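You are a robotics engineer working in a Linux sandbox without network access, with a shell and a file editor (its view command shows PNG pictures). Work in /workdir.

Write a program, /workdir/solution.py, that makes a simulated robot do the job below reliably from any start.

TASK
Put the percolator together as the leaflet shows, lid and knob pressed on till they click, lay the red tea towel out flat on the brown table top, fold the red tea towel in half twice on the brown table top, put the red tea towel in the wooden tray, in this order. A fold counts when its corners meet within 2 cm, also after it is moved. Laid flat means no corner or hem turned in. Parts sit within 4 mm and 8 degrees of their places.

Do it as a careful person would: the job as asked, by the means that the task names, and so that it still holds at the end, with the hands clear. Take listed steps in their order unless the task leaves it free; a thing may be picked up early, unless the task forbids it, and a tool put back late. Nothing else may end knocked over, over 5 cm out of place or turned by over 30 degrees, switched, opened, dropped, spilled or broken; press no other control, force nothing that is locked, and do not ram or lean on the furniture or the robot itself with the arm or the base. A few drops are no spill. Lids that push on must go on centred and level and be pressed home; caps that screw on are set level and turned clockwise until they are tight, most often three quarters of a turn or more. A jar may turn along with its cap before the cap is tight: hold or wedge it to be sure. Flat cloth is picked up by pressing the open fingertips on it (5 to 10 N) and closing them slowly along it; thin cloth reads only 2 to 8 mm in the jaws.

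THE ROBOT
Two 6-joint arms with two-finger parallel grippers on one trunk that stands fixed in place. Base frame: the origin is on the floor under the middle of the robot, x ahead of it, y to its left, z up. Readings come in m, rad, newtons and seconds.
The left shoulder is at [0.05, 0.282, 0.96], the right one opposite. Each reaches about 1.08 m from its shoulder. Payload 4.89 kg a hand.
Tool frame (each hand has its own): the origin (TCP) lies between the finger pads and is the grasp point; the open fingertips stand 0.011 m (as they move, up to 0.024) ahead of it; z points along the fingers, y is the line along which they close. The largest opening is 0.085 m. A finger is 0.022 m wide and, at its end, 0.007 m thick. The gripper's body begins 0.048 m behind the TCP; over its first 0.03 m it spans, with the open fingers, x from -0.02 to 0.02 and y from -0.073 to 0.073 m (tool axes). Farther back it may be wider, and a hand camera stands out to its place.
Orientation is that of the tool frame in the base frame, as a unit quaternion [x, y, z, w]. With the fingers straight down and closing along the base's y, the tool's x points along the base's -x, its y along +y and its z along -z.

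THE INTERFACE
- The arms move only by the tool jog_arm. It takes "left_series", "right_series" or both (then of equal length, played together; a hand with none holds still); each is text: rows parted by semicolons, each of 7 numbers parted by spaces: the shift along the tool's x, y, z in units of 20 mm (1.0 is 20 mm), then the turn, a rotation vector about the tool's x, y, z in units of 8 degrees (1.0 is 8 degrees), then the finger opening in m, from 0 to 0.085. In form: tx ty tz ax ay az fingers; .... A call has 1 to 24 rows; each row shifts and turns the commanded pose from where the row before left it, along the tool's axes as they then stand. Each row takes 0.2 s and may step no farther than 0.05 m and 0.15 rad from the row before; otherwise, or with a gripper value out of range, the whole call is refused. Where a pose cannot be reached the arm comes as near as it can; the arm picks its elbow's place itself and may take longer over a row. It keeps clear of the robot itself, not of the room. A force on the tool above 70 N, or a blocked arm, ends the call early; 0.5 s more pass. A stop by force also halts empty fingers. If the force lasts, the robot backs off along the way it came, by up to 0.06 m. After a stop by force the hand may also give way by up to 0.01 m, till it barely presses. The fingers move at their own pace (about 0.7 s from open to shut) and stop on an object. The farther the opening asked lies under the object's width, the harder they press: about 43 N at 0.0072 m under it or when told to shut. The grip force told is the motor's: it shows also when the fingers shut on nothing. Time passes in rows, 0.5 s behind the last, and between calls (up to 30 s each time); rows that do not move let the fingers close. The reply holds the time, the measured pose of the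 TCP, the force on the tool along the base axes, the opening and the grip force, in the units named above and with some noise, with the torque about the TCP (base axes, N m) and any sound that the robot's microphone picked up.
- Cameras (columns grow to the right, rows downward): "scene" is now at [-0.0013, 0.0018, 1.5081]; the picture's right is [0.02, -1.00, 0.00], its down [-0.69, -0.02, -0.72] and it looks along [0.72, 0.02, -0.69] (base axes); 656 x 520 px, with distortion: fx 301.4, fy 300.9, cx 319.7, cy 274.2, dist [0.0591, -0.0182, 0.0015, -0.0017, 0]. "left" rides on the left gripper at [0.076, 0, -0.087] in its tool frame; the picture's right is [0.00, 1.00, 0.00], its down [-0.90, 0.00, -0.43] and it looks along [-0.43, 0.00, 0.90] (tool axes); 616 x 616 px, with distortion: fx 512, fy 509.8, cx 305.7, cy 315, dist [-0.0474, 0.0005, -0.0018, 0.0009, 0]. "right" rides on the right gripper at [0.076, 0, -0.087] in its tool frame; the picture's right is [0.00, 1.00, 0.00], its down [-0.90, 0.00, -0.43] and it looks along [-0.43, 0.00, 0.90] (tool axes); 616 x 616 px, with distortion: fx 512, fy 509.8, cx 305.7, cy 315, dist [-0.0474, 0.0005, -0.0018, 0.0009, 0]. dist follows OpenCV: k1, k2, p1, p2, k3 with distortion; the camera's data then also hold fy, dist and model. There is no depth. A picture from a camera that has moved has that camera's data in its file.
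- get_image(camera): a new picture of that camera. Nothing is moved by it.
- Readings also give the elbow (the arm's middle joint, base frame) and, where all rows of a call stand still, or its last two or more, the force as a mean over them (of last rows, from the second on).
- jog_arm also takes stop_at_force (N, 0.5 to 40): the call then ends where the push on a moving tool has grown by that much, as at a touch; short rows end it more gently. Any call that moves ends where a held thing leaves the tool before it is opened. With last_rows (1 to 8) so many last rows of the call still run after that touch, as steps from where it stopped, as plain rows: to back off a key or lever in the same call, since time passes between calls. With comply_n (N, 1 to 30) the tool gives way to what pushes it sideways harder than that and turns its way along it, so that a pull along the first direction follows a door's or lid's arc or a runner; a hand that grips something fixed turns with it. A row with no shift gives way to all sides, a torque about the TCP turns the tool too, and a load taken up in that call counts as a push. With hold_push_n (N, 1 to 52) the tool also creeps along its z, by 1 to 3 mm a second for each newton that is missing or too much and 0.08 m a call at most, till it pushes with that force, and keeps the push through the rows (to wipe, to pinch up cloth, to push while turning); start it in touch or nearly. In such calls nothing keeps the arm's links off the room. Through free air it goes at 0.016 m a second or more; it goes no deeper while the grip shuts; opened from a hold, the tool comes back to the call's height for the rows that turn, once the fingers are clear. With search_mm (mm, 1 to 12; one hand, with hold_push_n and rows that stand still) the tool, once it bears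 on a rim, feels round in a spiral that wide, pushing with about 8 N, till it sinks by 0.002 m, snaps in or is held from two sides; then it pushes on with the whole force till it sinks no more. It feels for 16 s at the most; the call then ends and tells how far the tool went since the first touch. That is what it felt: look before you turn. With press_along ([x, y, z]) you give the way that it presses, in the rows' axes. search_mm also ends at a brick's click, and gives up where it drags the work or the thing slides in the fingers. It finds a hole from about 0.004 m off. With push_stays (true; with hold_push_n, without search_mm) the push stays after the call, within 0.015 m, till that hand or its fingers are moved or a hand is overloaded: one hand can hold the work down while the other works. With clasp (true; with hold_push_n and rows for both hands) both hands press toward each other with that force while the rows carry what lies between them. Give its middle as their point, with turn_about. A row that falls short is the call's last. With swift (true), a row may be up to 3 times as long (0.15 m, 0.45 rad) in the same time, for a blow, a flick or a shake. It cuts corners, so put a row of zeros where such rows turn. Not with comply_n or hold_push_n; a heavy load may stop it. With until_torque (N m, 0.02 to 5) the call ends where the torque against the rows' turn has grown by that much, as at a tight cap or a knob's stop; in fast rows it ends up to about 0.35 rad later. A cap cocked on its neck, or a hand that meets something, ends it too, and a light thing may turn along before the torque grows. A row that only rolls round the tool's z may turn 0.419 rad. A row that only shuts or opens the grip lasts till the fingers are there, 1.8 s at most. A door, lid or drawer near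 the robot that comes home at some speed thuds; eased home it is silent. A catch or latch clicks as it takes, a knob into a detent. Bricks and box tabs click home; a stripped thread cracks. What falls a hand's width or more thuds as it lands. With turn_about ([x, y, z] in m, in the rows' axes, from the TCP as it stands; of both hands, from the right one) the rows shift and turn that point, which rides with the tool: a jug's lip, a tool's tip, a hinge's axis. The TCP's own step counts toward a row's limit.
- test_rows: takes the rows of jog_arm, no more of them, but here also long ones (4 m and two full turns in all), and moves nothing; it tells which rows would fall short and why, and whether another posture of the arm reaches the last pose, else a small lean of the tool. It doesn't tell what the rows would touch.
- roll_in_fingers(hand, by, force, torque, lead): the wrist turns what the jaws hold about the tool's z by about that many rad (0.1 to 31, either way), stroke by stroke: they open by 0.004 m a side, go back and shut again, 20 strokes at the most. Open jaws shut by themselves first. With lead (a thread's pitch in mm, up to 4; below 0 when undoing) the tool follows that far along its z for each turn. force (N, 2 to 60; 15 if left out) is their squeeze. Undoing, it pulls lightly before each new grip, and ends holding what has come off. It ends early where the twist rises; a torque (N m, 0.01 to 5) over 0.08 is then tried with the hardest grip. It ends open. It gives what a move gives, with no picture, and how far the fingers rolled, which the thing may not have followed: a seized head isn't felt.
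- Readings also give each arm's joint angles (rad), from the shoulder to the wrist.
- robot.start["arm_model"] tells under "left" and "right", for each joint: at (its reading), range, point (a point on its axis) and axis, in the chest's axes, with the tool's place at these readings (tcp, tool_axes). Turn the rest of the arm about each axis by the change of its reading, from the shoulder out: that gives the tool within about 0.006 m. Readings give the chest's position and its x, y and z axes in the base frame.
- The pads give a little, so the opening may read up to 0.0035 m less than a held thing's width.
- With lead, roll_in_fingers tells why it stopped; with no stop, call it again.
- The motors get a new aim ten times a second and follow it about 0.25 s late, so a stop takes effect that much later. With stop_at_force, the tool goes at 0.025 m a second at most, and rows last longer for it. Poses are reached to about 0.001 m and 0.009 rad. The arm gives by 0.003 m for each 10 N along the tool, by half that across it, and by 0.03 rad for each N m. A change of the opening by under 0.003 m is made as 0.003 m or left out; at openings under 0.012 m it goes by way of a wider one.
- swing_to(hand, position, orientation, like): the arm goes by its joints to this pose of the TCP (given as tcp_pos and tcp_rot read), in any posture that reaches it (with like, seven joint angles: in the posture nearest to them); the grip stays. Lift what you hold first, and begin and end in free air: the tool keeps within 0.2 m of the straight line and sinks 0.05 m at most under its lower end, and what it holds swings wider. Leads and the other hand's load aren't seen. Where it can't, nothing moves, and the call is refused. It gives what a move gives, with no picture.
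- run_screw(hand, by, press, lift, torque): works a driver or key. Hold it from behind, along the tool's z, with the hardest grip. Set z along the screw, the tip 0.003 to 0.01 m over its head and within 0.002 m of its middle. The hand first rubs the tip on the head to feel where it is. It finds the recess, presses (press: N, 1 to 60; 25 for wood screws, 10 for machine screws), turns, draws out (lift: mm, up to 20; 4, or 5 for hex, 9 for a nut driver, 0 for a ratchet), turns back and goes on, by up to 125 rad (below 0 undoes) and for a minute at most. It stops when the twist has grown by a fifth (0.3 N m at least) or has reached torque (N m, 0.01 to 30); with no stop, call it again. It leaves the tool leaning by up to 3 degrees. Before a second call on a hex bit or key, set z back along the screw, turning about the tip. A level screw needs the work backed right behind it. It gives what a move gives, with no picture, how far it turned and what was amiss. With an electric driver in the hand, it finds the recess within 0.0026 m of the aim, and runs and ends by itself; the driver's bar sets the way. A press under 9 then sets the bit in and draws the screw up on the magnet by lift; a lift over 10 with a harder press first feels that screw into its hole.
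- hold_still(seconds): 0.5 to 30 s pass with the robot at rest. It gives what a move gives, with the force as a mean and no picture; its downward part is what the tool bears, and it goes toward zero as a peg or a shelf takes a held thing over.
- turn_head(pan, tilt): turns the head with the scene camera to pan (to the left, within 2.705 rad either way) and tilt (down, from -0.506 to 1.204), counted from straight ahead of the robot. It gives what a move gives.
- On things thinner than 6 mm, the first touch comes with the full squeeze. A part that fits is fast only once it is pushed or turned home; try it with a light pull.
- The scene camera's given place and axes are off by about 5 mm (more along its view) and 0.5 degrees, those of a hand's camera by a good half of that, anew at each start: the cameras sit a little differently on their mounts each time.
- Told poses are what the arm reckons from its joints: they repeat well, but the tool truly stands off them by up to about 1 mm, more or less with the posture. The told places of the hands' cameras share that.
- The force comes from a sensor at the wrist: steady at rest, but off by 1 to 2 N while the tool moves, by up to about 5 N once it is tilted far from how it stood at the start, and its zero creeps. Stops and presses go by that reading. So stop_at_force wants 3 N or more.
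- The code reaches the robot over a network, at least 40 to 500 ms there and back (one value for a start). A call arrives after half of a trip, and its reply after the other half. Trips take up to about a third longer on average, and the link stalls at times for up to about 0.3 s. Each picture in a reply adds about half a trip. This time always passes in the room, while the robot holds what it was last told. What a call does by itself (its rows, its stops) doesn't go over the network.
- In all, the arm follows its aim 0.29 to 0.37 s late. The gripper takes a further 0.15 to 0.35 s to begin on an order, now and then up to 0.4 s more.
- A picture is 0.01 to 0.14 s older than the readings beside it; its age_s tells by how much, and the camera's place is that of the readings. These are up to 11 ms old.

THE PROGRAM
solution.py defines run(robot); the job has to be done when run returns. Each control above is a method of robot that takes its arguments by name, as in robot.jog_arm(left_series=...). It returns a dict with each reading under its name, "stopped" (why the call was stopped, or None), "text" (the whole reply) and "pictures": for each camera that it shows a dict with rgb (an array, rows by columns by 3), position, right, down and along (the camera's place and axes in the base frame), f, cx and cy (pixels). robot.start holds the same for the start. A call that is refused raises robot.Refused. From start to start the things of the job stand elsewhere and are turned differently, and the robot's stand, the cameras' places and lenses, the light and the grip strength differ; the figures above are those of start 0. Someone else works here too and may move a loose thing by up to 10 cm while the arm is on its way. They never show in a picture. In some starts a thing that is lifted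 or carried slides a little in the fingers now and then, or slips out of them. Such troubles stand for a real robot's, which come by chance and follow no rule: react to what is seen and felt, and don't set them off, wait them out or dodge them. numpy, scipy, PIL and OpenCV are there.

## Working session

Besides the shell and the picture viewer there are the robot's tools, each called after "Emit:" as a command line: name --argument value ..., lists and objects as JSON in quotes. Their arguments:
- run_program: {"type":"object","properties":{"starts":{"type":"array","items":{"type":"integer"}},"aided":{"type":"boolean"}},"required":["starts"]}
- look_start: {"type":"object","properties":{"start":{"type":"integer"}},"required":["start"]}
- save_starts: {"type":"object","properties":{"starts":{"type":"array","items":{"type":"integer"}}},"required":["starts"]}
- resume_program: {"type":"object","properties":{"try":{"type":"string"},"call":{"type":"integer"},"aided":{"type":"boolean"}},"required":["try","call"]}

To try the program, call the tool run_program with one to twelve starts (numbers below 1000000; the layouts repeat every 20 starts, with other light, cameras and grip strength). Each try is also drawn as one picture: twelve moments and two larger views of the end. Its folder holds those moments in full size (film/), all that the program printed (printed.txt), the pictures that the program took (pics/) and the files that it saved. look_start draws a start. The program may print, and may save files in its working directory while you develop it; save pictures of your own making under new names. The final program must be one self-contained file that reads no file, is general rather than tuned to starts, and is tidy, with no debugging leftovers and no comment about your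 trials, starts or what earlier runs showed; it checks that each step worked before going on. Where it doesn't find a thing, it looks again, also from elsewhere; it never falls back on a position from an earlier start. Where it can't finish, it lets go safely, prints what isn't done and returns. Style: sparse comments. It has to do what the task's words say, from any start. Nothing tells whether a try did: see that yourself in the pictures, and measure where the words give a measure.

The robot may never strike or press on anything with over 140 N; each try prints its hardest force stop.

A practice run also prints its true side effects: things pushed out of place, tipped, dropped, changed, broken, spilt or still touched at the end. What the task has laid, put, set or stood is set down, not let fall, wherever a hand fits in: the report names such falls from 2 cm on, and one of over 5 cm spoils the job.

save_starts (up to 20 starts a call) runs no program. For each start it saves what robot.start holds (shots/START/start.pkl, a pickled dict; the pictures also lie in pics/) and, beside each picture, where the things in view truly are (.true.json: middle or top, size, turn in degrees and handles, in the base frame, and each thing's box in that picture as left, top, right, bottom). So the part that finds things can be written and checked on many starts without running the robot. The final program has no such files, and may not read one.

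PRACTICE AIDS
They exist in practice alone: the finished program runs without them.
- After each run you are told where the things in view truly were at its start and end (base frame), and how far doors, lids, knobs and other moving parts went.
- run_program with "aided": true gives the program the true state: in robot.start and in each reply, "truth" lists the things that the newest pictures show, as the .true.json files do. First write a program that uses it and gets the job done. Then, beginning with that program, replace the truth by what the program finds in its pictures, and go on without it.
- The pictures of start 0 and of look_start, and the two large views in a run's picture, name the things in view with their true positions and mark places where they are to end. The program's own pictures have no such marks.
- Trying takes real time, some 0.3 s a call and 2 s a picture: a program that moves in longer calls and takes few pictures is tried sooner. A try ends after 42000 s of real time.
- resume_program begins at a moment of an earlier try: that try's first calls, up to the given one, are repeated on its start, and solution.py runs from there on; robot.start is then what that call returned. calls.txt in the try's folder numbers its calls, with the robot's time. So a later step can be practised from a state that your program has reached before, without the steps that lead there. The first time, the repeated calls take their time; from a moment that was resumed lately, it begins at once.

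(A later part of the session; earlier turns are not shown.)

```bash
cd /workdir && cat src/e_pot.py
```

```text
# Putting the percolator together

# grip: the width held; opening: the jaws before and after; tips: the fingertips' height over the part's foot;
# entry, seat: the height of its foot over the table where it meets its place and where it is home
Job = namedtuple("Job", "shape grip opening tips entry seat clicks")
JOBS = [Job(STEM, 0.008, 0.03, 0.092, 0.012, 0.004, False), Job(BASKET, 0.014, 0.026, 0.0292, 0.120, 0.065, False),
        Job(DISC, 0.016, 0.034, 0.005, 0.120, 0.103, False), Job(LID, 0.018, 0.038, 0.0195, 0.125, 0.1186, True),
        Job(KNOB, 0.03, 0.048, 0.010, 0.1476, 0.137, True)]
LID_SEAT = JOBS[3].seat
LEAFLET_X = 1.06


def hand_balls(width):
    """The hand as balls (x, y, z, radius) in the tool frame."""
    y, tip = width / 2, tip_ahead(width)
    half = [(x, y + 0.004, z, 0.006) for x in (-0.006, 0.006) for z in (tip - 0.006, tip - 0.018)]
    half += [(0, y + 0.006, tip - 0.035, 0.014), (0, y + 0.018, tip - 0.052, 0.018), (0, 0.053, -0.065, 0.02), (0, 0.02, -0.068, 0.022)]
    middle = [(0, 0, -0.11, 0.045), (0, 0, -0.16, 0.045), (0.045, 0, -0.1, 0.02), (0.08, 0.012, -0.095, 0.022), (0.08, -0.012, -0.095, 0.022)]
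    return np.array(half + [(x, -y, z, r) for x, y, z, r in half] + middle)


def clearance(pos, R, width, posts):
    """The least gap between the hand and upright posts (x, y, radius, height)."""
    balls, posts = hand_balls(width), np.array(posts)
    centres = (pos + balls[:, :3] @ R.T)[:, None]
    beside, above = norm(centres[..., :2] - posts[:, :2]) - posts[:, 2], centres[..., 2] - TABLE - posts[:, 3]
    return (np.hypot(np.maximum(beside, 0), np.maximum(above, 0)) - balls[:, 3:]).min()


def spout_heading(view, foot):
    red, yellow, light = chroma(view.rgb)
    dark = ((light < np.median(light) - 0.3) & (np.abs(red) < 0.2) & (np.abs(yellow) < 0.2)).astype(np.float32)
    body = View.__new__(View)
    body.__dict__.update(view.__dict__, mask=view.mask.copy())
    body.hide(np.array([foot + [*(r * toward(a)), h] for a in range(0, 360, 15) for r, h in ((0.05, 0), (0.043, 0.125))]), 2)
    angles = np.arange(0, 360, 2)
    score = 0
    for image, outline in ((painted(view, "blue"), [(0.062, 0.078), (0.068, 0.088), (0.074, 0.1), (0.078, 0.11)]),
                           (dark, [(-0.058, 0.11), (-0.07, 0.11), (-0.078, 0.1), (-0.078, 0.08), (-0.078, 0.06), (-0.068, 0.04)])):
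        uv = view.project(np.stack([foot + np.c_[r * toward(angles), np.full(len(angles), h)] for r, h in outline], 1))
        score = score + ((sample(image, uv) - 0.3) * body.sees(uv)).mean(1)
    return angles[ndi.gaussian_filter1d(score, 2, mode="wrap").argmax()]


def right_edge(view):
    """Where the table ends on the right: the wood's grain runs along y, so the first sharp change along y is its edge."""
    ys = np.arange(-0.36, -0.66, -0.002)
    uv = view.project(np.stack([*np.meshgrid(np.arange(0.66, 0.92, 0.004), ys), np.full((len(ys), 65), TABLE)], -1))
    tone, seen = sample(view.tone, uv), view.sees(uv)
    both = seen[3:] & seen[:-3]
    share = (both & (norm(tone[3:] - tone[:-3]) > 0.5)).sum(1) / np.maximum(both.sum(1), 15)
    ends = np.flatnonzero((share > 0.7) | (both.sum(1) < 15))
    return ys[ends[0] if len(ends) else -1]


class Assembly:
    def __init__(self, rig):
        self.rig, self.hand = rig, rig.right
        self.places, self.spout, self.stem_off, self.done = {}, 0.0, np.zeros(3), []
        self.taken_at, self.fallen = None, None

    def pot_posts(self):
        pot = self.places[POT.name][:2]
        return [(*pot, 0.05, 0.135), (*pot, 0.016, 0.165 if KNOB in self.done else 0.135)] + [
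            (*(pot + r * toward(self.spout)), 0.014, 0.122) for r in (-0.078, -0.06, 0.06, 0.078)]

    def posts(self, without):
        return self.pot_posts() + [(*self.places[s.name][:2], s.radius, s.top) for s in PARTS if s is not without and s not in self.done]

    def travel(self, pos, R, width=None, height=0.2):
        hand = self.hand
        z = max(TABLE + height, min(hand.pos[2], pos[2]))
        return hand.move((np.r_[hand.pos[:2], max(z, hand.pos[2])],), (np.r_[pos[:2], max(z, pos[2])], R, width), (pos,))

    def locate(self, view, shape, span=None):
        """Finds a thing on the table, anywhere or within span of its last place, and notes where it stands."""
        xs, ys = ((0.62, 1.05), (-0.6, 0.3)) if span is None else self.places[shape.name][:2, None] + [-span, span]
        lidded = shape is POT and LID in self.done
        found = find_on_table(view, LID if lidded else shape, xs, ys, LID_SEAT * lidded)
        log("locate", shape.name, span, found.foot, round(found.share, 2))
        if found.share < (0.64 if span is None else 0.58):
            return None
        self.places[shape.name] = at(found.foot)
        if shape is POT and span is None:
            self.spout = spout_heading(view, at(found.foot))
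        return found.foot - UP * LID_SEAT * lidded

    def lookouts(self, shape):
        """Views of the table from one place after another, first of where this thing was."""
        spots = [(0.7, -0.3, 0), (0.83, -0.3, 10), (0.82, -0.05, 10), (0.7, -0.04, 0), (0.7, 0.14, 0), (0.7, -0.46, 0),
                 (0.84, -0.46, 10), (0.76, -0.18, 5)]
        if shape.name in self.places:
            x, y = self.places[shape.name][:2]
            spots.insert(0, (np.clip(x - 0.03, 0.68, 0.84), y, 3))
        for x, y, lean in spots:
            self.travel(at((x, y), 0.31), tool(0, lean), OPEN if self.hand.asked > 0 else None)
            yield self.hand.look()

    def survey(self, missing):
        """Looks over the table for these things; gives those that it doesn't find."""
        for view in self.lookouts(missing[0]):
            missing = [shape for shape in missing if self.locate(view, shape) is None]
            if not missing:
                break
        return missing

    def find(self, *wanted):
        missing = self.survey(wanted)
        if missing:
            raise Trouble("the %s was not found standing on the table" % missing[0].name)

    def examine(self, shape, foot, axis, heights):
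        """Looks from two sides at a part that seems to lie about there; True if it does."""
        views = []
        for side in (-1, 1):
            self.travel(*self.hand.leaning(foot + axis * shape.top / 2 + [-0.06, 0.055 * side, 0.19], tool()), OPEN)
            views.append(self.hand.look())
        found = find_fallen(views, shape, *(foot[:2, None] + [-0.03, 0.03]), heights)
        log("examine", shape.name, found.foot, found.axis, round(np.degrees(np.arccos(found.axis[2]))), round(found.share, 2), TRUTH(shape))
        if found.share > 0.6:
            self.places[shape.name] = at(found.foot)
            self.fallen = found if found.foot[2] > TABLE + 0.0025 else None
        return found.share > 0.6

    def trace(self, job):
        """Looks for a part that the fingers have missed or lost; True if it has dropped into its place."""
        shape = FALLEN_STEM if job.shape is STEM else job.shape
        for view in self.lookouts(shape):
            foot = self.locate(view, job.shape)
            if foot is not None:
                self.examine(shape, foot, UP, (0, 0.01))
                return False
            found = find_fallen([view], shape, (FRONT, LEAFLET_X - 0.06), (-0.55, 0.12), (0, 0.004), self.posts(job.shape))
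            log("fallen?", found.foot, found.axis, round(found.share, 2))
            if found.share > 0.5 and self.examine(shape, found.foot, found.axis, (0, 0.02)):
                return False
        pot = self.places[POT.name]
        self.travel(at(pot, 0.21), tool(self.hand.bearing(pot), 10), job.opening)
        if self.seated(job):
            return True
        shape, highest = (STEM_TOP, 0.01) if job.shape is STEM else (shape, 0.14)
        if not self.examine(shape, at(pot, job.seat), UP, (job.seat - 0.002, highest)):
            raise Trouble("the %s was not found" % shape.name)
        return False

    def held_at(self, job, foot, R, axis=UP):
        return foot + axis * (job.tips + tip_drop(tipped_to(axis).T @ R, job.grip))

    def plan(self, job, foot, axis):
        """The tool's axes for taking the part and for setting it in the pot."""
        hand, pot = self.hand, self.places[POT.name]
        options = []
        for lean in (10, 18, 26, 34):
            for swing in (0, 20, -20, 40, -40, 60, -60, 80, -80, 100, -100):
                R = tipped_to(axis) @ tool(hand.bearing(foot) + swing, lean)
                grasp = self.held_at(job, foot, R, axis)
                gap = min(clearance(grasp + axis * h, R, job.opening, self.posts(job.shape)) for h in (0, 0.03, 0.06))
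                options.append((lean / 10 + abs(swing) / 50 + 400 * max(0, 0.015 - gap), lean, grasp, R))
        for _, lean, grasp, R in sorted(options, key=lambda o: o[0]):
            over = tool(hand.bearing(pot), lean)
            if hand.reaches((grasp, R), (grasp + UP * 0.17, R), (self.held_at(job, pot + UP * (max(job.entry, 0.125) + 0.05), over), over)):
                return R, over
        raise Trouble("the %s is out of reach" % job.shape.name)

    def take(self, job):
        """Grips the part; gives the axes to carry it with and its pose in the tool, or None."""
        hand, shape = self.hand, job.shape
        fallen, self.fallen = self.fallen, None
        foot, axis = fallen[:2] if fallen else (self.places[shape.name], UP)
        R, over = self.plan(job, foot, axis)
        self.travel(foot + axis * (shape.top + 0.045), R, job.opening)
        foot = foot if fallen else self.locate(hand.look(), shape, 0.02)
        if foot is None:
            return None
        grasp = self.held_at(job, foot, R, axis)
        hand.settle(self.held_at(job._replace(tips=shape.top + 0.004, grip=job.opening), foot, R, axis), R)
        hand.feel(grasp)
        log("down", (hand.pos - grasp) * 1000, hand.force)
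        if norm(hand.pos - grasp) < 0.003 and abs(hand.grip(0) - job.grip) < 0.005:
            self.taken_at = grasp, R
            return over, Pose(hand.R.T @ (foot - hand.pos), hand.R.T @ axis, 1.0)
        hand.grip(job.opening)
        return None

    def has_room(self, pos, R, width):
        """Whether the hand can come to this pose from above and along its fingers, beside the stem."""
        posts = self.posts(STEM) + [(FRONT + 50, 0, 50, -0.008), (LEAFLET_X + 50, 0, 50, 0.3)]
        way = [(pos - back * R[:, 2], R) for back in (0, 0.02, 0.045)] + [(pos + UP * 0.05, R), (at(pos, 0.24), R)]
        return all(clearance(*pose, width, posts) > 0.003 for pose in way) and self.hand.reaches(*way)

    def free_places(self, tilt, yaws):
        """The feet and axes with which the stem can rest near the table's edge at this tilt, the best first."""
        posts, found = np.array(self.posts(STEM)), []
        for spot, yaw in product(grid((FRONT + 0.07, FRONT + 0.22), (-0.42, -0.12), (TABLE, TABLE), 0.03), yaws):
            foot, axes = spot + UP * STEM.radius * toward(tilt)[1], turn(UP, yaw) @ turn(Y, tilt)
            line = np.linspace(foot, foot + STEM.top * axes[:, 2], 5)[:, :2]
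            room = min((norm(line[:, None] - posts[:, :2]) - posts[:, 2]).min(), 0.09)
            if room > 0.04 and line[-1, 0] > FRONT + 0.03 and -0.45 < line[-1, 1] < -0.1:
                found.append((line[-2, 0] - 4 * room, foot, axes))
        return [place[1:] for place in sorted(found, key=lambda place: place[0])[:40]]

    def plan_righting(self, job, foot, axis):
        """A grip across the fallen stem's rod, and the pose that stands it on a free place, or else lays it nearer."""
        own = tipped_to(axis) @ turn(UP, heading(axis))
        standing, lying = self.free_places(0, (0, 30, -30)), self.free_places(100, (180, 135, -135, 90, -90))
        for places, height, leans in ((standing, 0.083, (70, 55, 78)), (lying, 0.083, (100, 85, 115, 130, 145)), (lying, 0.035, (100, 85, 115, 70))):
            for swing, lean, roll in product((0, 12, -12, 24, -24), leans, (0, 180)):
                R = own @ tool(swing, lean, roll)
                grasp = foot + height * axis - R[:, 2] * (tip_ahead(job.grip) - 0.009)
                grasp[2] = max(grasp[2], TABLE + 0.001 + tip_drop(R, job.grip))
                for new_foot, axes in places if self.has_room(grasp, R, job.opening) else []:
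                    down = new_foot + axes @ own.T @ (grasp - foot), axes @ own.T @ R
                    if self.has_room(*down, job.opening):
                        return (grasp, R), down, Pose(new_foot, axes[:, 2], 1.0)
        raise Trouble("the fallen stem is out of reach")

    def right_stem(self, job):
        """Tries to stand the fallen stem up; True if it should be standing now."""
        hand, fallen, self.fallen = self.hand, self.fallen, None
        (grasp, R), (down, final), goal = self.plan_righting(job, fallen.foot, fallen.axis)
        log("right", grasp, hand.angles(grasp, R), down, hand.angles(down, final), goal)
        self.travel(grasp - 0.045 * R[:, 2], R, job.opening, 0.24)
        hand.settle(grasp - 0.022 * R[:, 2], R)
        hand.feel(grasp)
        log("down", (hand.pos - grasp) * 1000, hand.force)
        if abs(hand.grip(0) - job.grip) < 0.004:
            SHOT("across", [hand])
            self.travel(down + UP * 0.012, final, height=0.24)
        held = abs(hand.width - job.grip) < 0.004
        if held:
            self.places[STEM.name] = at(goal.foot)
            SHOT("upright", [hand])
            hand.feel(down - UP * 0.006, 0.008)
            log("stood", (hand.pos - down) * 1000, hand.force, TRUTH(STEM))
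        hand.grip(job.opening)
        hand.shift(-0.04 * hand.R[:, 2], speed=0.08)
        return held and goal.axis[2] > 0.9

    def in_hand(self, view, shape, held):
        """The part's pose in the tool as the picture shows it, for it may have slid."""
        plain = shape._replace(rings=[(r, h, 0, whole) for r, h, _, whole in shape.rings])
        best = held._replace(share=0.5)
        for slant in (0, 5, -5, 11, -11):
            T = turn(Y, slant)
            feet = view.tool_pos + (T @ held.foot + grid((-0.006, 0.006), (0, 0), (-0.003, 0.009), 0.001)) @ view.tool_R.T
            found = best_fit(view, plain, feet, 0.002, axis=view.tool_R @ T @ held.axis, shift=0.002, lift=0.002, tilt=0.04)
            if found.share > best.share:
                best = Pose(view.tool_R.T @ (found.foot - view.tool_pos), view.tool_R.T @ found.axis, found.share)
            if best.share > 0.62:
                break
        log("held", (best.foot - held.foot) * 1000, np.degrees(best.axis - held.axis), round(best.share, 2))
        return best

    def press(self, push):
        hand = self.hand
        self.rig.play({hand: [(hand.pos, hand.R, 0)] * 5}, hold_push_n=push, press_along=list(-hand.R[2]))
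        log("press", push, hand.pos, hand.force, hand.width)

    def insert(self, job, R, held):
        """Brings the held part to its seat; False if it left the fingers on the way."""
        hand, shape = self.hand, job.shape
        for nudge in (0 * X, 0 * X, X, -X, Y, -Y):
            for _ in range(3):
                over = self.places[POT.name] + UP * (max(job.entry, 0.125) + 0.045) - R @ held.foot
                self.travel(over, R, height=over[2] - TABLE)
                if abs(hand.width - job.grip) > 0.005:
                    return False
                view = hand.look()
                held = self.in_hand(view, shape, held)
                view.hide(edges_of(shape, view.tool_pos + view.tool_R @ held.foot, view.tool_R @ held.axis, view.pos)[0], 3)
                pot = self.locate(view, POT, 0.012)
                if pot is not None:
                    break
                self.find(POT)
            else:
                raise Trouble("the pot was not found")
            upright = Rot.align_vectors([UP], [R @ held.axis])[0].as_matrix() @ R
            base = pot + 0.002 * nudge + self.stem_off * (shape in (BASKET, DISC)) - upright @ held.foot
            hand.settle(base + UP * (job.entry + 0.005), upright)
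            rest, snaps = hand.force[2], self.rig.snaps
            if hand.feel(base + UP * max(job.entry - 0.006, job.seat - 0.004), 0.01) and job.entry - job.seat > 0.003:
                hand.feel(base + UP * (job.seat - 0.005), 0.02)
            log("in", (hand.pos - base) * 1000, hand.force)
            if abs(hand.width - job.grip) > 0.005:
                return False
            if job.clicks:
                self.press(20)
            if self.rig.snaps > snaps or hand.pos[2] - base[2] < job.seat + (0.004 if job.clicks else 0.008):
                for push in (35, 46) * job.clicks:
                    if self.rig.snaps == snaps:
                        self.press(push)
                hand.bear(rest + 1)
                hand.grip(job.grip + 0.008)
                hand.move((at(hand.pos, max(0.125, job.seat + shape.top) + 0.06),))
                if job.clicks and self.rig.snaps == snaps:
                    self.push_home(job)
                return True
            hand.bear(rest)
        raise Trouble("the %s would not go into its place" % shape.name)

    def push_home(self, job):
        """Presses on the part's top with the shut fingers."""
        hand, pot = self.hand, self.places[POT.name]
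        R = tool(hand.bearing(pot), 10)
        top = at(pot, job.seat + job.shape.top + tip_drop(R, 0)) - R[:, 2] * [1, 1, 0] * tip_ahead(0)
        hand.move((top + UP * 0.015, R, 0))
        rest = hand.force[2]
        hand.feel(top - UP * 0.005)
        self.press(52)
        hand.bear(rest)
        hand.move((hand.pos + UP * 0.04, None, job.opening))

    def seated(self, job):
        """Looks whether the part sits in its place."""
        view, shape = self.hand.look(), job.shape
        pot = self.places[POT.name]
        if not job.clicks:
            pot = fit_shape(view, POT, pot, lift=0.002).foot
        found = best_fit(view, shape, grid(*(pot[:2, None] + [-0.005, 0.005]), [pot[2] + job.seat] * 2, 0.0007), 0.002, lift=0.001)
        off = (found.foot - pot) * [1, 1, 0]
        log("seated", (found.foot - pot) * 1000, round(found.share, 2), TRUTH(shape))
        if shape in (STEM, BASKET) and found.share > 0.45:
            self.stem_off = off
        return found.share > (0.35 if shape is STEM else 0.5) and norm(off) < 0.005

    def fit(self, job):
        for _ in range(6):
            lying = job.shape is STEM and self.fallen and self.fallen.axis[2] < 0.87
            taken = (not lying or self.right_stem(job)) and self.take(job)
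            if taken and self.insert(job, *taken):
                if self.seated(job) or self.survey([job.shape]):
                    return
            else:
                self.hand.move((at(self.hand.pos, 0.22), None, job.opening))
                if self.trace(job):
                    return self.push_home(job) if job.clicks else None
        raise Trouble("the %s is not in its place" % job.shape.name)

    def put_down(self):
        """Sets a part that is still in the hand back where it was taken."""
        hand = self.hand
        if hand.asked == 0 and hand.width > 0.004:
            if self.taken_at:
                grasp, R = self.taken_at
                self.travel(grasp + UP * 0.03, R, height=0.3)
                hand.feel(grasp - UP * 0.01)
            hand.grip(hand.width + 0.012)
            hand.shift(UP * 0.06, speed=0.08)

    def run(self):
        self.find(POT, *PARTS)
        for job in JOBS:
            log("==", job.shape.name)
            self.fit(job)
            self.done.append(job.shape)
        self.taken_at = None

    def slide(self, goal):
        """Leads the finished percolator over the table by its knob, with a light pull that also tries the knob and the lid."""
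        hand, job = self.hand, JOBS[-1]
        for _ in range(4):
            pot = self.places[POT.name]
            R = next((R for R in (tool(hand.bearing(pot), lean) for lean in (10, 18, 26))
                      if hand.reaches((at(pot, 0.24), R), (at(goal, 0.24), R))), tool(hand.bearing(pot), 34))
            self.travel(at(pot, 0.215), R, job.opening, 0.215)
            pot = self.locate(hand.look(), POT, 0.02)
            if pot is None:
                self.find(POT)
                continue
            grasp = self.held_at(job, pot + UP * job.seat, R)
            hand.settle(grasp + UP * 0.022, R)
            hand.feel(grasp)
            rest = hand.force[2]
            fast = abs(hand.grip(0) - job.grip) < 0.005 and hand.bear(rest - 2.5)
            log("pull", fast, hand.force, (hand.pos - grasp) * 1000)
            if fast:
                hand.shift(at(goal) - at(pot), speed=0.07)
                self.places[POT.name] = at(pot + hand.pos - grasp)
                log("slid", hand.force, (hand.pos - grasp) * 1000)
            else:
                hand.feel(grasp - UP * 0.003)
            hand.bear(rest + 1)
            hand.grip(job.opening)
            hand.move((at(hand.pos, 0.215),))
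            if not fast:
                self.push_home(job)
            elif self.locate(hand.look(), POT, 0.01) is not None and self.seated(job) and norm(self.places[POT.name] - at(goal)) < 0.015:
                return
        raise Trouble("the percolator's lid and knob don't hold")

    def make_room(self):
        """Sets the percolator aside; gives the place where it stood."""
        home = self.places[POT.name]
        self.travel(at((0.74, -0.46), 0.31), tool(), OPEN)
        edge = right_edge(self.hand.look())
        log("edge", edge)
        self.slide((min(home[0], 0.85), min(home[1], max(edge + 0.075, -0.46))))
        return home
```

```bash
cd /workdir && cat src/a_geo.py src/b_eye.py src/c_parts.py
```

```text
"""Puts the percolator together, then spreads the tea towel, folds it twice and lays it in the tray."""
from collections import namedtuple
from contextlib import suppress
from itertools import product

import cv2
import numpy as np
from scipy import ndimage as ndi
from scipy.spatial.transform import Rotation as Rot

TABLE, FRONT = 0.74, 0.6
X, Y, UP = np.eye(3)
DOWN = np.diag([-1.0, 1.0, -1.0])
OPEN = 0.085


class Trouble(Exception):
    pass


def norm(v):
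    return np.linalg.norm(v, axis=-1)


def unit(v):
    v = np.asarray(v, float)
    return v / (norm(v)[..., None] + 1e-12)


def cross(a, b):
    return a[..., 0] * b[..., 1] - a[..., 1] * b[..., 0]


def left_of(v):
    return np.stack([-v[..., 1], v[..., 0]], -1)


def heading(v):
    return np.degrees(np.arctan2(v[1], v[0]))


def toward(degrees):
    a = np.radians(degrees)
    return np.stack([np.cos(a), np.sin(a)], -1)


def at(xy, height=0.0):
    return np.array([xy[0], xy[1], TABLE + height])


def turn(axis, degrees):
    return Rot.from_rotvec(np.radians(degrees) * unit(axis)).as_matrix()


def tipped_to(axis):
    """The least turn that takes the vertical to this axis."""
    return Rot.align_vectors([axis], [UP])[0].as_matrix()


def tool(yaw=0.0, lean=0.0, roll=0.0):
    """Fingers down, tipped by lean toward the heading yaw, and rolled about their own line."""
    return turn(UP, yaw) @ turn(Y, -lean) @ turn(UP, roll) @ DOWN


def tip_ahead(width):
    return np.sqrt(0.0575 ** 2 - (width / 2 - 0.0055) ** 2) - 0.033


def tip_drop(R, width):
    """How far the lowest point of the rounded fingertips lies under the TCP."""
    return -R[2, 2] * (tip_ahead(width) - 0.004) + 0.004 + 0.007 * abs(R[2, 0]) + (width / 2 + 0.006) * abs(R[2, 1])


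class Chain:
    """An arm's kinematics."""

    def __init__(self, model, chest):
        self.used = [i for i, a in enumerate(model["axis"]) if np.any(a)]
        self.zero, self.range, point, axis = (np.array(model[k], float)[self.used] for k in ("at", "range", "point", "axis"))
        self.point, self.axis = point + chest, unit(axis)
        self.tcp = np.array(model["tcp"]) + chest
        self.axes = Rot.from_matrix(np.array(model["tool_axes"]).T).as_matrix()

    def forward(self, q):
        R, t, points, axes = np.eye(3), np.zeros(3), [], []
        for T, p, a in zip(Rot.from_rotvec(self.axis * (q - self.zero)[:, None]).as_matrix(), self.point, self.axis):
            points.append(R @ p + t)
            axes.append(R @ a)
            t, R = t + R @ (p - T @ p), R @ T
        return R @ self.tcp + t, R @ self.axes, np.array(points), np.array(axes)

    def solve(self, pos, R, q):
        """Joint angles near q for the pose, or None where it is out of reach or close to a singular posture."""
        for _ in range(25):
            p0, R0, points, axes = self.forward(q)
            miss = np.r_[pos - p0, 0.3 * Rot.from_matrix(R @ R0.T).as_rotvec()]
            J = np.vstack([np.cross(axes, p0 - points).T, 0.3 * axes.T])
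            if norm(miss) < 5e-4:
                return q if abs(q[2]) > 0.3 and abs(np.sin(q[4])) > 0.3 else None
            step = np.linalg.solve(J.T @ J + 1e-4 * np.eye(len(q)), J.T @ miss)
            q = np.clip(q + step * min(1, 0.4 / np.abs(step).max()), self.range[:, 0] + 0.06, self.range[:, 1] - 0.06)
        return None


# Cameras

MOUNT_AT = np.array([0.0764, 0.0, -0.0868])
MOUNT = turn(Y, -25.48) @ turn(UP, 90)


def sample(image, uv):
    flat = uv.reshape(-1, 2).astype(np.float32)
    grid = np.pad(flat, ((0, -len(flat) % 512), (0, 0))).reshape(-1, 512, 2)
    out = cv2.remap(image, grid, None, cv2.INTER_LINEAR, borderMode=cv2.BORDER_REPLICATE)
    return out.reshape(-1, *image.shape[2:])[:len(flat)].reshape(*uv.shape[:-1], *image.shape[2:])


class View:
    def __init__(self, picture):
        self.rgb = np.ascontiguousarray(picture["rgb"])
        self.pos = np.array(picture["position"], float)
        self.R = Rot.from_matrix(np.array([picture[k] for k in ("right", "down", "along")], float).T).as_matrix()
        self.K = np.array([[picture["f"], 0, picture["cx"]], [0, picture.get("fy", picture["f"]), picture["cy"]], [0, 0, 1.0]])
        self.dist = np.array(picture.get("dist", np.zeros(5)), float)
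        self.tone = cv2.GaussianBlur(np.sqrt(self.rgb.astype(np.float32) + 4), (0, 0), 0.8)
        self.mask = np.pad(np.full(np.subtract(self.rgb.shape[:2], 6), 255, np.uint8), 3)

    def project(self, points):
        c = (np.asarray(points, float) - self.pos) @ self.R
        x, y = (np.clip(c[..., i] / np.maximum(c[..., 2], 1e-3), -1.7, 1.7) for i in (0, 1))
        k1, k2, p1, p2, k3 = self.dist
        r = x * x + y * y
        near = np.minimum(r, 2.5)
        gain = 1 + near * (k1 + near * (k2 + near * k3))
        u, v = x * gain + 2 * p1 * x * y + p2 * (r + 2 * x * x), y * gain + p1 * (r + 2 * y * y) + 2 * p2 * x * y
        return np.stack([self.K[0, 0] * u + self.K[0, 2], self.K[1, 1] * v + self.K[1, 2]], -1)

    def sees(self, uv):
        return sample(self.mask, uv) > 200

    def hide(self, points, margin=0):
        hull = cv2.convexHull(self.project(points).round().astype(np.int32))
        cv2.fillConvexPoly(self.mask, hull, 0)
        if margin:
            cv2.polylines(self.mask, [hull], True, 0, 2 * margin)

    def normals(self, points, tangents):
        uv = self.project(points)
        return uv, -left_of(unit(self.project(points + 1e-4 * tangents) - uv))

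    def steps(self, uv, normals, polarity, span=0.7):
        d = sample(self.tone, uv + normals * span) - sample(self.tone, uv - normals * span)
        return np.where(polarity == 0, np.sqrt((d * d).mean(-1)), np.maximum(0, polarity * d.mean(-1)))


def fit_edges(view, model, guess, spread, reaches=(5, 3, 1.5, 1.5)):
    """Moves a model's edges (points, tangents, polarities) onto the picture's; gives its parameters and the share found."""
    x, spread, share = np.array(guess, float), np.array(spread, float), 0.0
    for reach in reaches:
        points, tangents, polarity = model(x)
        uv, n = view.normals(points, tangents)
        off = np.arange(-reach - 0.5, reach + 0.51, 0.5)
        s = view.steps(uv[:, None] + off[:, None] * n[:, None], n[:, None], polarity[:, None])
        peak = (s[:, 1:-1] >= s[:, :-2]) & (s[:, 1:-1] > s[:, 2:])
        i, k = np.arange(len(s)), (peak * s[:, 1:-1] * np.exp(-0.5 * (off[1:-1] / reach) ** 2)).argmax(1) + 1
        before, top, after = s[i, k - 1], s[i, k], s[i, k + 1]
        seen = view.sees(uv)
        good = seen & peak[i, k - 1] & (top > 0.2)
        if good.sum() < 8:
            return x, 0.0
        aim = uv + (off[k] + 0.25 * good * (before - after) / np.minimum(before - 2 * top + after, -1e-6))[:, None] * n

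        def miss(y):
            return ((view.project(model(y)[0]) - aim) * n).sum(1)

        J = np.stack([(miss(x + e * 1e-3) - miss(x)) * 1e3 for e in np.diag(spread)], 1)
        for _ in range(6):
            r = miss(x)
            w = good * np.minimum(top, 0.8) / (1 + (r / (0.35 * reach)) ** 2) ** 2
            x = x - spread * np.linalg.solve(J.T @ (J * w[:, None]) + np.eye(len(x)), J.T @ (w * r) + (x - guess) / spread)
        share = (good & (np.abs(miss(x)) < 1.0)).sum() / max(seen.sum(), 0.4 * len(seen))
    return x, share


def pad_edges():
    """The edges of the open finger pads, in the tool frame."""
    face, joint, back, near, far, tip, heel, nose = 0.0425, 0.04397, 0.04909, 0.011, -0.01086, 0.01093, -0.0265, 0.00913
    lines = [((near, joint, -0.0245), (near, joint, 0.004), -1, 16), ((near, back, 0.004), (near, back, -0.0245), 0, 16),
             ((far, face, -0.0245), (far, face, 0.004), 1, 16), ((-0.005, face, tip), (0.005, face, tip), 1, 8),
             ((near, 0.048, heel), (near, 0.045, heel), -1, 8), ((0.01, 0.0435, nose), (0.01, 0.048, nose), 0, 8)]
    rows = [(*(p * [1, side, 1]), *(unit(np.subtract(b, a)) * [1, side, 1]), polarity * side)
            for side in (1, -1) for a, b, polarity, count in lines for p in np.linspace(a, b, count)]
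    return np.array(rows)[:, :3], np.array(rows)[:, 3:6], np.array(rows)[:, 6]


def camera_seat(picture):
    """Where the hand's camera truly sits on the tool, from where it sees the open pads; None if they don't show well."""
    view = View(picture)
    view.pos, view.R = MOUNT_AT, MOUNT
    points, tangents, polarity = pad_edges()
    grid = np.arange(-0.0108, 0.011, 0.0006)
    shifts = np.stack(np.meshgrid(grid, grid, grid[::2]), -1).reshape(-1, 3)
    _, n = view.normals(points, tangents)
    score = np.minimum(view.steps(view.project(points[::3] + shifts[:, None]), n[::3], polarity[::3], 2.0), 1.2).mean(1)
    x, share = fit_edges(view, lambda y: (Rot.from_rotvec(y[3:]).apply(points) + y[:3], tangents, polarity),
                         np.r_[shifts[score.argmax()], 0, -0.0032, 0], [0.01] * 3 + [0.005] * 3)
    back = turn(Y, -0.18) @ Rot.from_rotvec(-x[3:]).as_matrix()
    return (back @ (MOUNT_AT - x[:3]), back @ MOUNT) if share > 0.75 else None


def box(xs, ys, zs):
    return np.array([(x, y, z) for x in xs for y in ys for z in zs])


def hand_view(picture, seat, width):
    view = View(picture)
    view.tool_R = view.R @ MOUNT.T
    view.tool_pos = view.pos - view.tool_R @ MOUNT_AT
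    view.pos, view.R = view.tool_pos + view.tool_R @ seat[0], view.tool_R @ seat[1]
    y, tip = width / 2, tip_ahead(width)
    pad = box((-0.011, 0.011), (y, y + 0.0066), (tip - 0.002, tip - 0.038))
    link = np.vstack([box((-0.007, 0.007), (y + 0.006, y + 0.013), [tip - 0.007]),
                      box((-0.013, 0.013), (y + 0.002, y + 0.016), (tip - 0.036, tip - 0.07))])
    knuckle = np.vstack([box((-0.014, 0.014), (y + 0.01, y + 0.033), [tip - 0.045]), box((-0.014, 0.014), (y + 0.01, 0.07), [-0.058])])
    for side in (1, -1):
        for piece in (pad, link, knuckle):
            view.hide(view.tool_pos + (piece * [1, side, 1]) @ view.tool_R.T, 4)
    return view


def chroma(rgb, blur=1.0):
    x = np.log(cv2.GaussianBlur(rgb.astype(np.float32), (0, 0), blur) + 4)
    return x[..., 0] - x[..., 1], x[..., 1] - x[..., 2], x.mean(2)


# The percolator's parts as the cameras see them

# rings: (radius, height, polarity, whole); walls: (radius, height) at both ends; paint: (radius, height) of a plain ring
Shape = namedtuple("Shape", "name colour radius top rings walls paint")
POT = Shape("pot", "blue", 0.05, 0.125, [(0.043, 0.125, 0, True), (0.0398, 0.125, -1, True), (0.05, 0.0, 0, False)],
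            [(0.0497, 0.005, 0.0433, 0.12)], (0.036, 0.118))
STEM = Shape("pump stem", "grey", 0.025, 0.116, [(0.025, 0.0035, 1, True), (0.01, 0.061, 0, True), (0.0038, 0.1152, 0, True)],
             [(0.004, 0.072, 0.004, 0.112)], (0.017, 0.004))
BASKET = Shape("basket", "grey", 0.029, 0.038, [(0.029, 0.038, 1, True), (0.0263, 0.038, -1, True), (0.007, 0.037, 1, True),
                                                (0.0044, 0.037, -1, True), (0.029, 0.0, 0, False)], [], (0.02, 0.03))
DISC = Shape("spreader disc", "grey", 0.03, 0.014, [(0.0297, 0.0033, 1, True), (0.008, 0.014, 0, True), (0.0044, 0.014, -1, True)],
             [], (0.026, 0.003))
LID = Shape("lid", "blue", 0.045, 0.029, [(0.0445, 0.0094, 0, True), (0.009, 0.029, 0, True)], [], (0.033, 0.013))
KNOB = Shape("knob", "green", 0.015, 0.026, [(0.015, 0.023, 1, True), (0.015, 0.0, 0, False)], [(0.015, 0.003, 0.015, 0.02)],
             (0.008, 0.024))
FALLEN_STEM = STEM._replace(rings=[(0.025, 0.0, 0, False), (0.025, 0.0037, 0, False), (0.025, 0.0018, 0, True), (0.01, 0.06, 0, True)],
                            walls=[(0.004, h, 0.004, h + 0.02) for h in (0.014, 0.035, 0.072, 0.094)],
                            paint=(0, (0.06, 0.015, 0.11, 0.04, 0.085, 0.003)))
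STEM_TOP = STEM._replace(rings=STEM.rings[1:], walls=FALLEN_STEM.walls[2:], paint=(0, np.linspace(0.075, 0.112, 6)))
PARTS = [STEM, BASKET, DISC, LID, KNOB]
Pose = namedtuple("Pose", "foot axis share")


def edges_of(shape, foot, axis, eye, density=1.0):
    """The edges of a round thing that show from the eye; foot and axis may be arrays."""
    foot, axis = np.asarray(foot, float)[..., None, :], axis[..., None, :]
    above = ((eye - foot) * axis).sum(-1)
    u = unit(eye - foot - above[..., None] * axis)
    v = np.cross(axis, u)
    points, tangents, polarity = [], [], []
    for radius, height, sign, whole in shape.rings:
        count = int(density * (12 + 1100 * radius))
        a = (np.linspace(0, 2 * np.pi, count, endpoint=False) if whole else np.linspace(-1.1, 1.1, count // 2))[:, None]
        points.append(foot + height * axis + radius * (np.cos(a) * u + np.sin(a) * v))
        tangents.append(np.cos(a) * v - np.sin(a) * u)
        polarity += [sign] * len(a)
    for r0, h0, r1, h1 in shape.walls:
        t = np.linspace(0, 1, int(8 * density))[:, None]
        radius, height = r0 + (r1 - r0) * t, h0 + (h1 - h0) * t
        slant = np.clip((r0 + (r1 - r0) / (h1 - h0) * (above - h0)) / ((eye - foot) * u).sum(-1), -0.9, 0.9)[..., None]
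        for side in (1, -1):
            points.append(foot + height * axis + radius * (slant * u + side * np.sqrt(1 - slant ** 2) * v))
            tangents.append(np.broadcast_to(axis, points[-1].shape))
            polarity += [0] * len(t)
    return np.concatenate(points, -2), np.concatenate(tangents, -2), np.array(polarity)


def fit_shape(view, shape, foot, axis=UP, shift=0.004, lift=0.0006, tilt=1e-4):
    top, axes = foot + shape.top * axis, tipped_to(axis)

    def pose(x):
        leaning = axes @ Rot.from_rotvec([x[3], x[4], 0]).apply(UP)
        return top + x[:3] - shape.top * leaning, leaning

    x, share = fit_edges(view, lambda y: edges_of(shape, *pose(y), view.pos), np.zeros(5), [shift, shift, lift, tilt, tilt])
    return Pose(*pose(x), share)


def edge_scores(view, shape, feet, axis=UP, span=1.5):
    points, tangents, polarity = edges_of(shape, feet, axis, view.pos, 0.5)
    uv, n = view.normals(points, tangents)
    seen = view.sees(uv)
    return (np.minimum(view.steps(uv, n, polarity, span), 1.0) * seen).sum(-1) / np.maximum(seen.sum(-1), 0.6 * seen.shape[-1])


def painted(view, colour):
    red, yellow, _ = chroma(view.rgb, 1.5)
    if colour == "blue":
        return (red + yellow < -0.25).astype(np.float32)
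    pale = (np.abs(yellow) < 0.22) & (red > -0.3)
    return (pale & (red < (0.04 if colour == "green" else 0.22))).astype(np.float32)


def best_fit(view, shape, feet, gap, tries=3, span=1.5, axis=UP, **freedom):
    """Fits the shape from the most promising of these places."""
    best = Pose(np.zeros(3), UP, 0.0)
    scores = edge_scores(view, shape, feet, axis, span) if len(feet) else np.zeros(1)
    for _ in range(tries):
        if scores.max() < 0.2:
            break
        foot = feet[scores.argmax()]
        best = max(best, fit_shape(view, shape, foot, axis, **freedom), key=lambda p: p.share)
        scores = scores * (norm(feet - foot) > gap)
    return best


def grid(xs, ys, zs, step):
    return np.stack(np.meshgrid(*(np.arange(lo, hi + 1e-6, step) for lo, hi in (xs, ys, zs))), -1).reshape(-1, 3)


def find_on_table(view, shape, xs, ys, height=0.0):
    step = np.clip(0.006 * (view.pos[2] - TABLE - height - shape.top), 0.001, 0.0025)
    feet = grid(xs, ys, [TABLE + height] * 2, step)
    uv = view.project(feet[:, None] + np.c_[shape.paint[0] * toward(np.arange(0, 360, 45)), np.full(8, shape.paint[1])])
    seen = view.sees(uv)
    feet = feet[(sample(painted(view, shape.colour), uv) * seen).sum(1) > np.maximum(0.7 * seen.sum(1), 2.5)]
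    return best_fit(view, shape, feet, 0.005, 5)


def find_fallen(views, shape, xs, ys, heights, posts=()):
    """Finds a part that leans, with its lowest point between these heights and its foot on no post, by sifting ever closer guesses."""
    def poses(guesses):
        tilt = norm(guesses[..., 3:])[..., None]
        axis = np.concatenate([unit(guesses[..., 3:]) * np.sin(tilt), np.cos(tilt)], -1)
        return guesses[..., :3] + UP * shape.radius * np.sin(tilt), axis

    def scores(guesses, span):
        return sum(edge_scores(view, shape, *poses(guesses), span) for view in views)

    random, steepest = np.random.default_rng(0), 1.85 if shape is FALLEN_STEM else 0.6
    lo, hi = np.array([xs, ys, np.add(heights, TABLE), (-steepest, steepest), (-steepest, steepest)]).T
    guesses = random.uniform(lo, hi, (2000000, 5))
    guesses = guesses[norm(guesses[:, 3:]) < steepest]
    paint = cv2.dilate(painted(views[0], shape.colour), None, iterations=2) * views[0].mask
    for angle, height in np.broadcast(range(0, 360, 60), shape.paint[1]):
        foot, axis = poses(guesses)
        if len(guesses):
            guesses = guesses[sample(paint, views[0].project(foot + height * axis + [*(shape.paint[0] * toward(angle)), 0])) > 0]
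    for x, y, radius, _ in posts:
        guesses = guesses[norm(guesses[:, :2] - (x, y)) > radius]
    if not len(guesses):
        return Pose(np.zeros(3), UP, 0.0)
    guesses = guesses[np.argsort(-scores(guesses[:10000], 4))[:256]]
    for span in (4, 4, 3, 2.5, 2, 1.5, 1, 1, 1):
        noise = random.normal(size=(len(guesses), 60, 5)) * random.uniform(size=(60, 1)) * [1, 1, 1, *[1 / max(shape.top, 0.03)] * 2]
        trials = np.clip(guesses[:, None] + 0.0007 * span * noise, lo, hi)
        score = scores(trials, span)
        guesses = trials[np.arange(len(trials)), score.argmax(1)][np.argsort(-score.max(1))[:len(trials) // 2 + 1]]
    foot, axis = poses(guesses[0])
    return Pose(foot, axis, np.mean([fit_shape(view, shape, foot, axis, 0.0006).share for view in views]))
```

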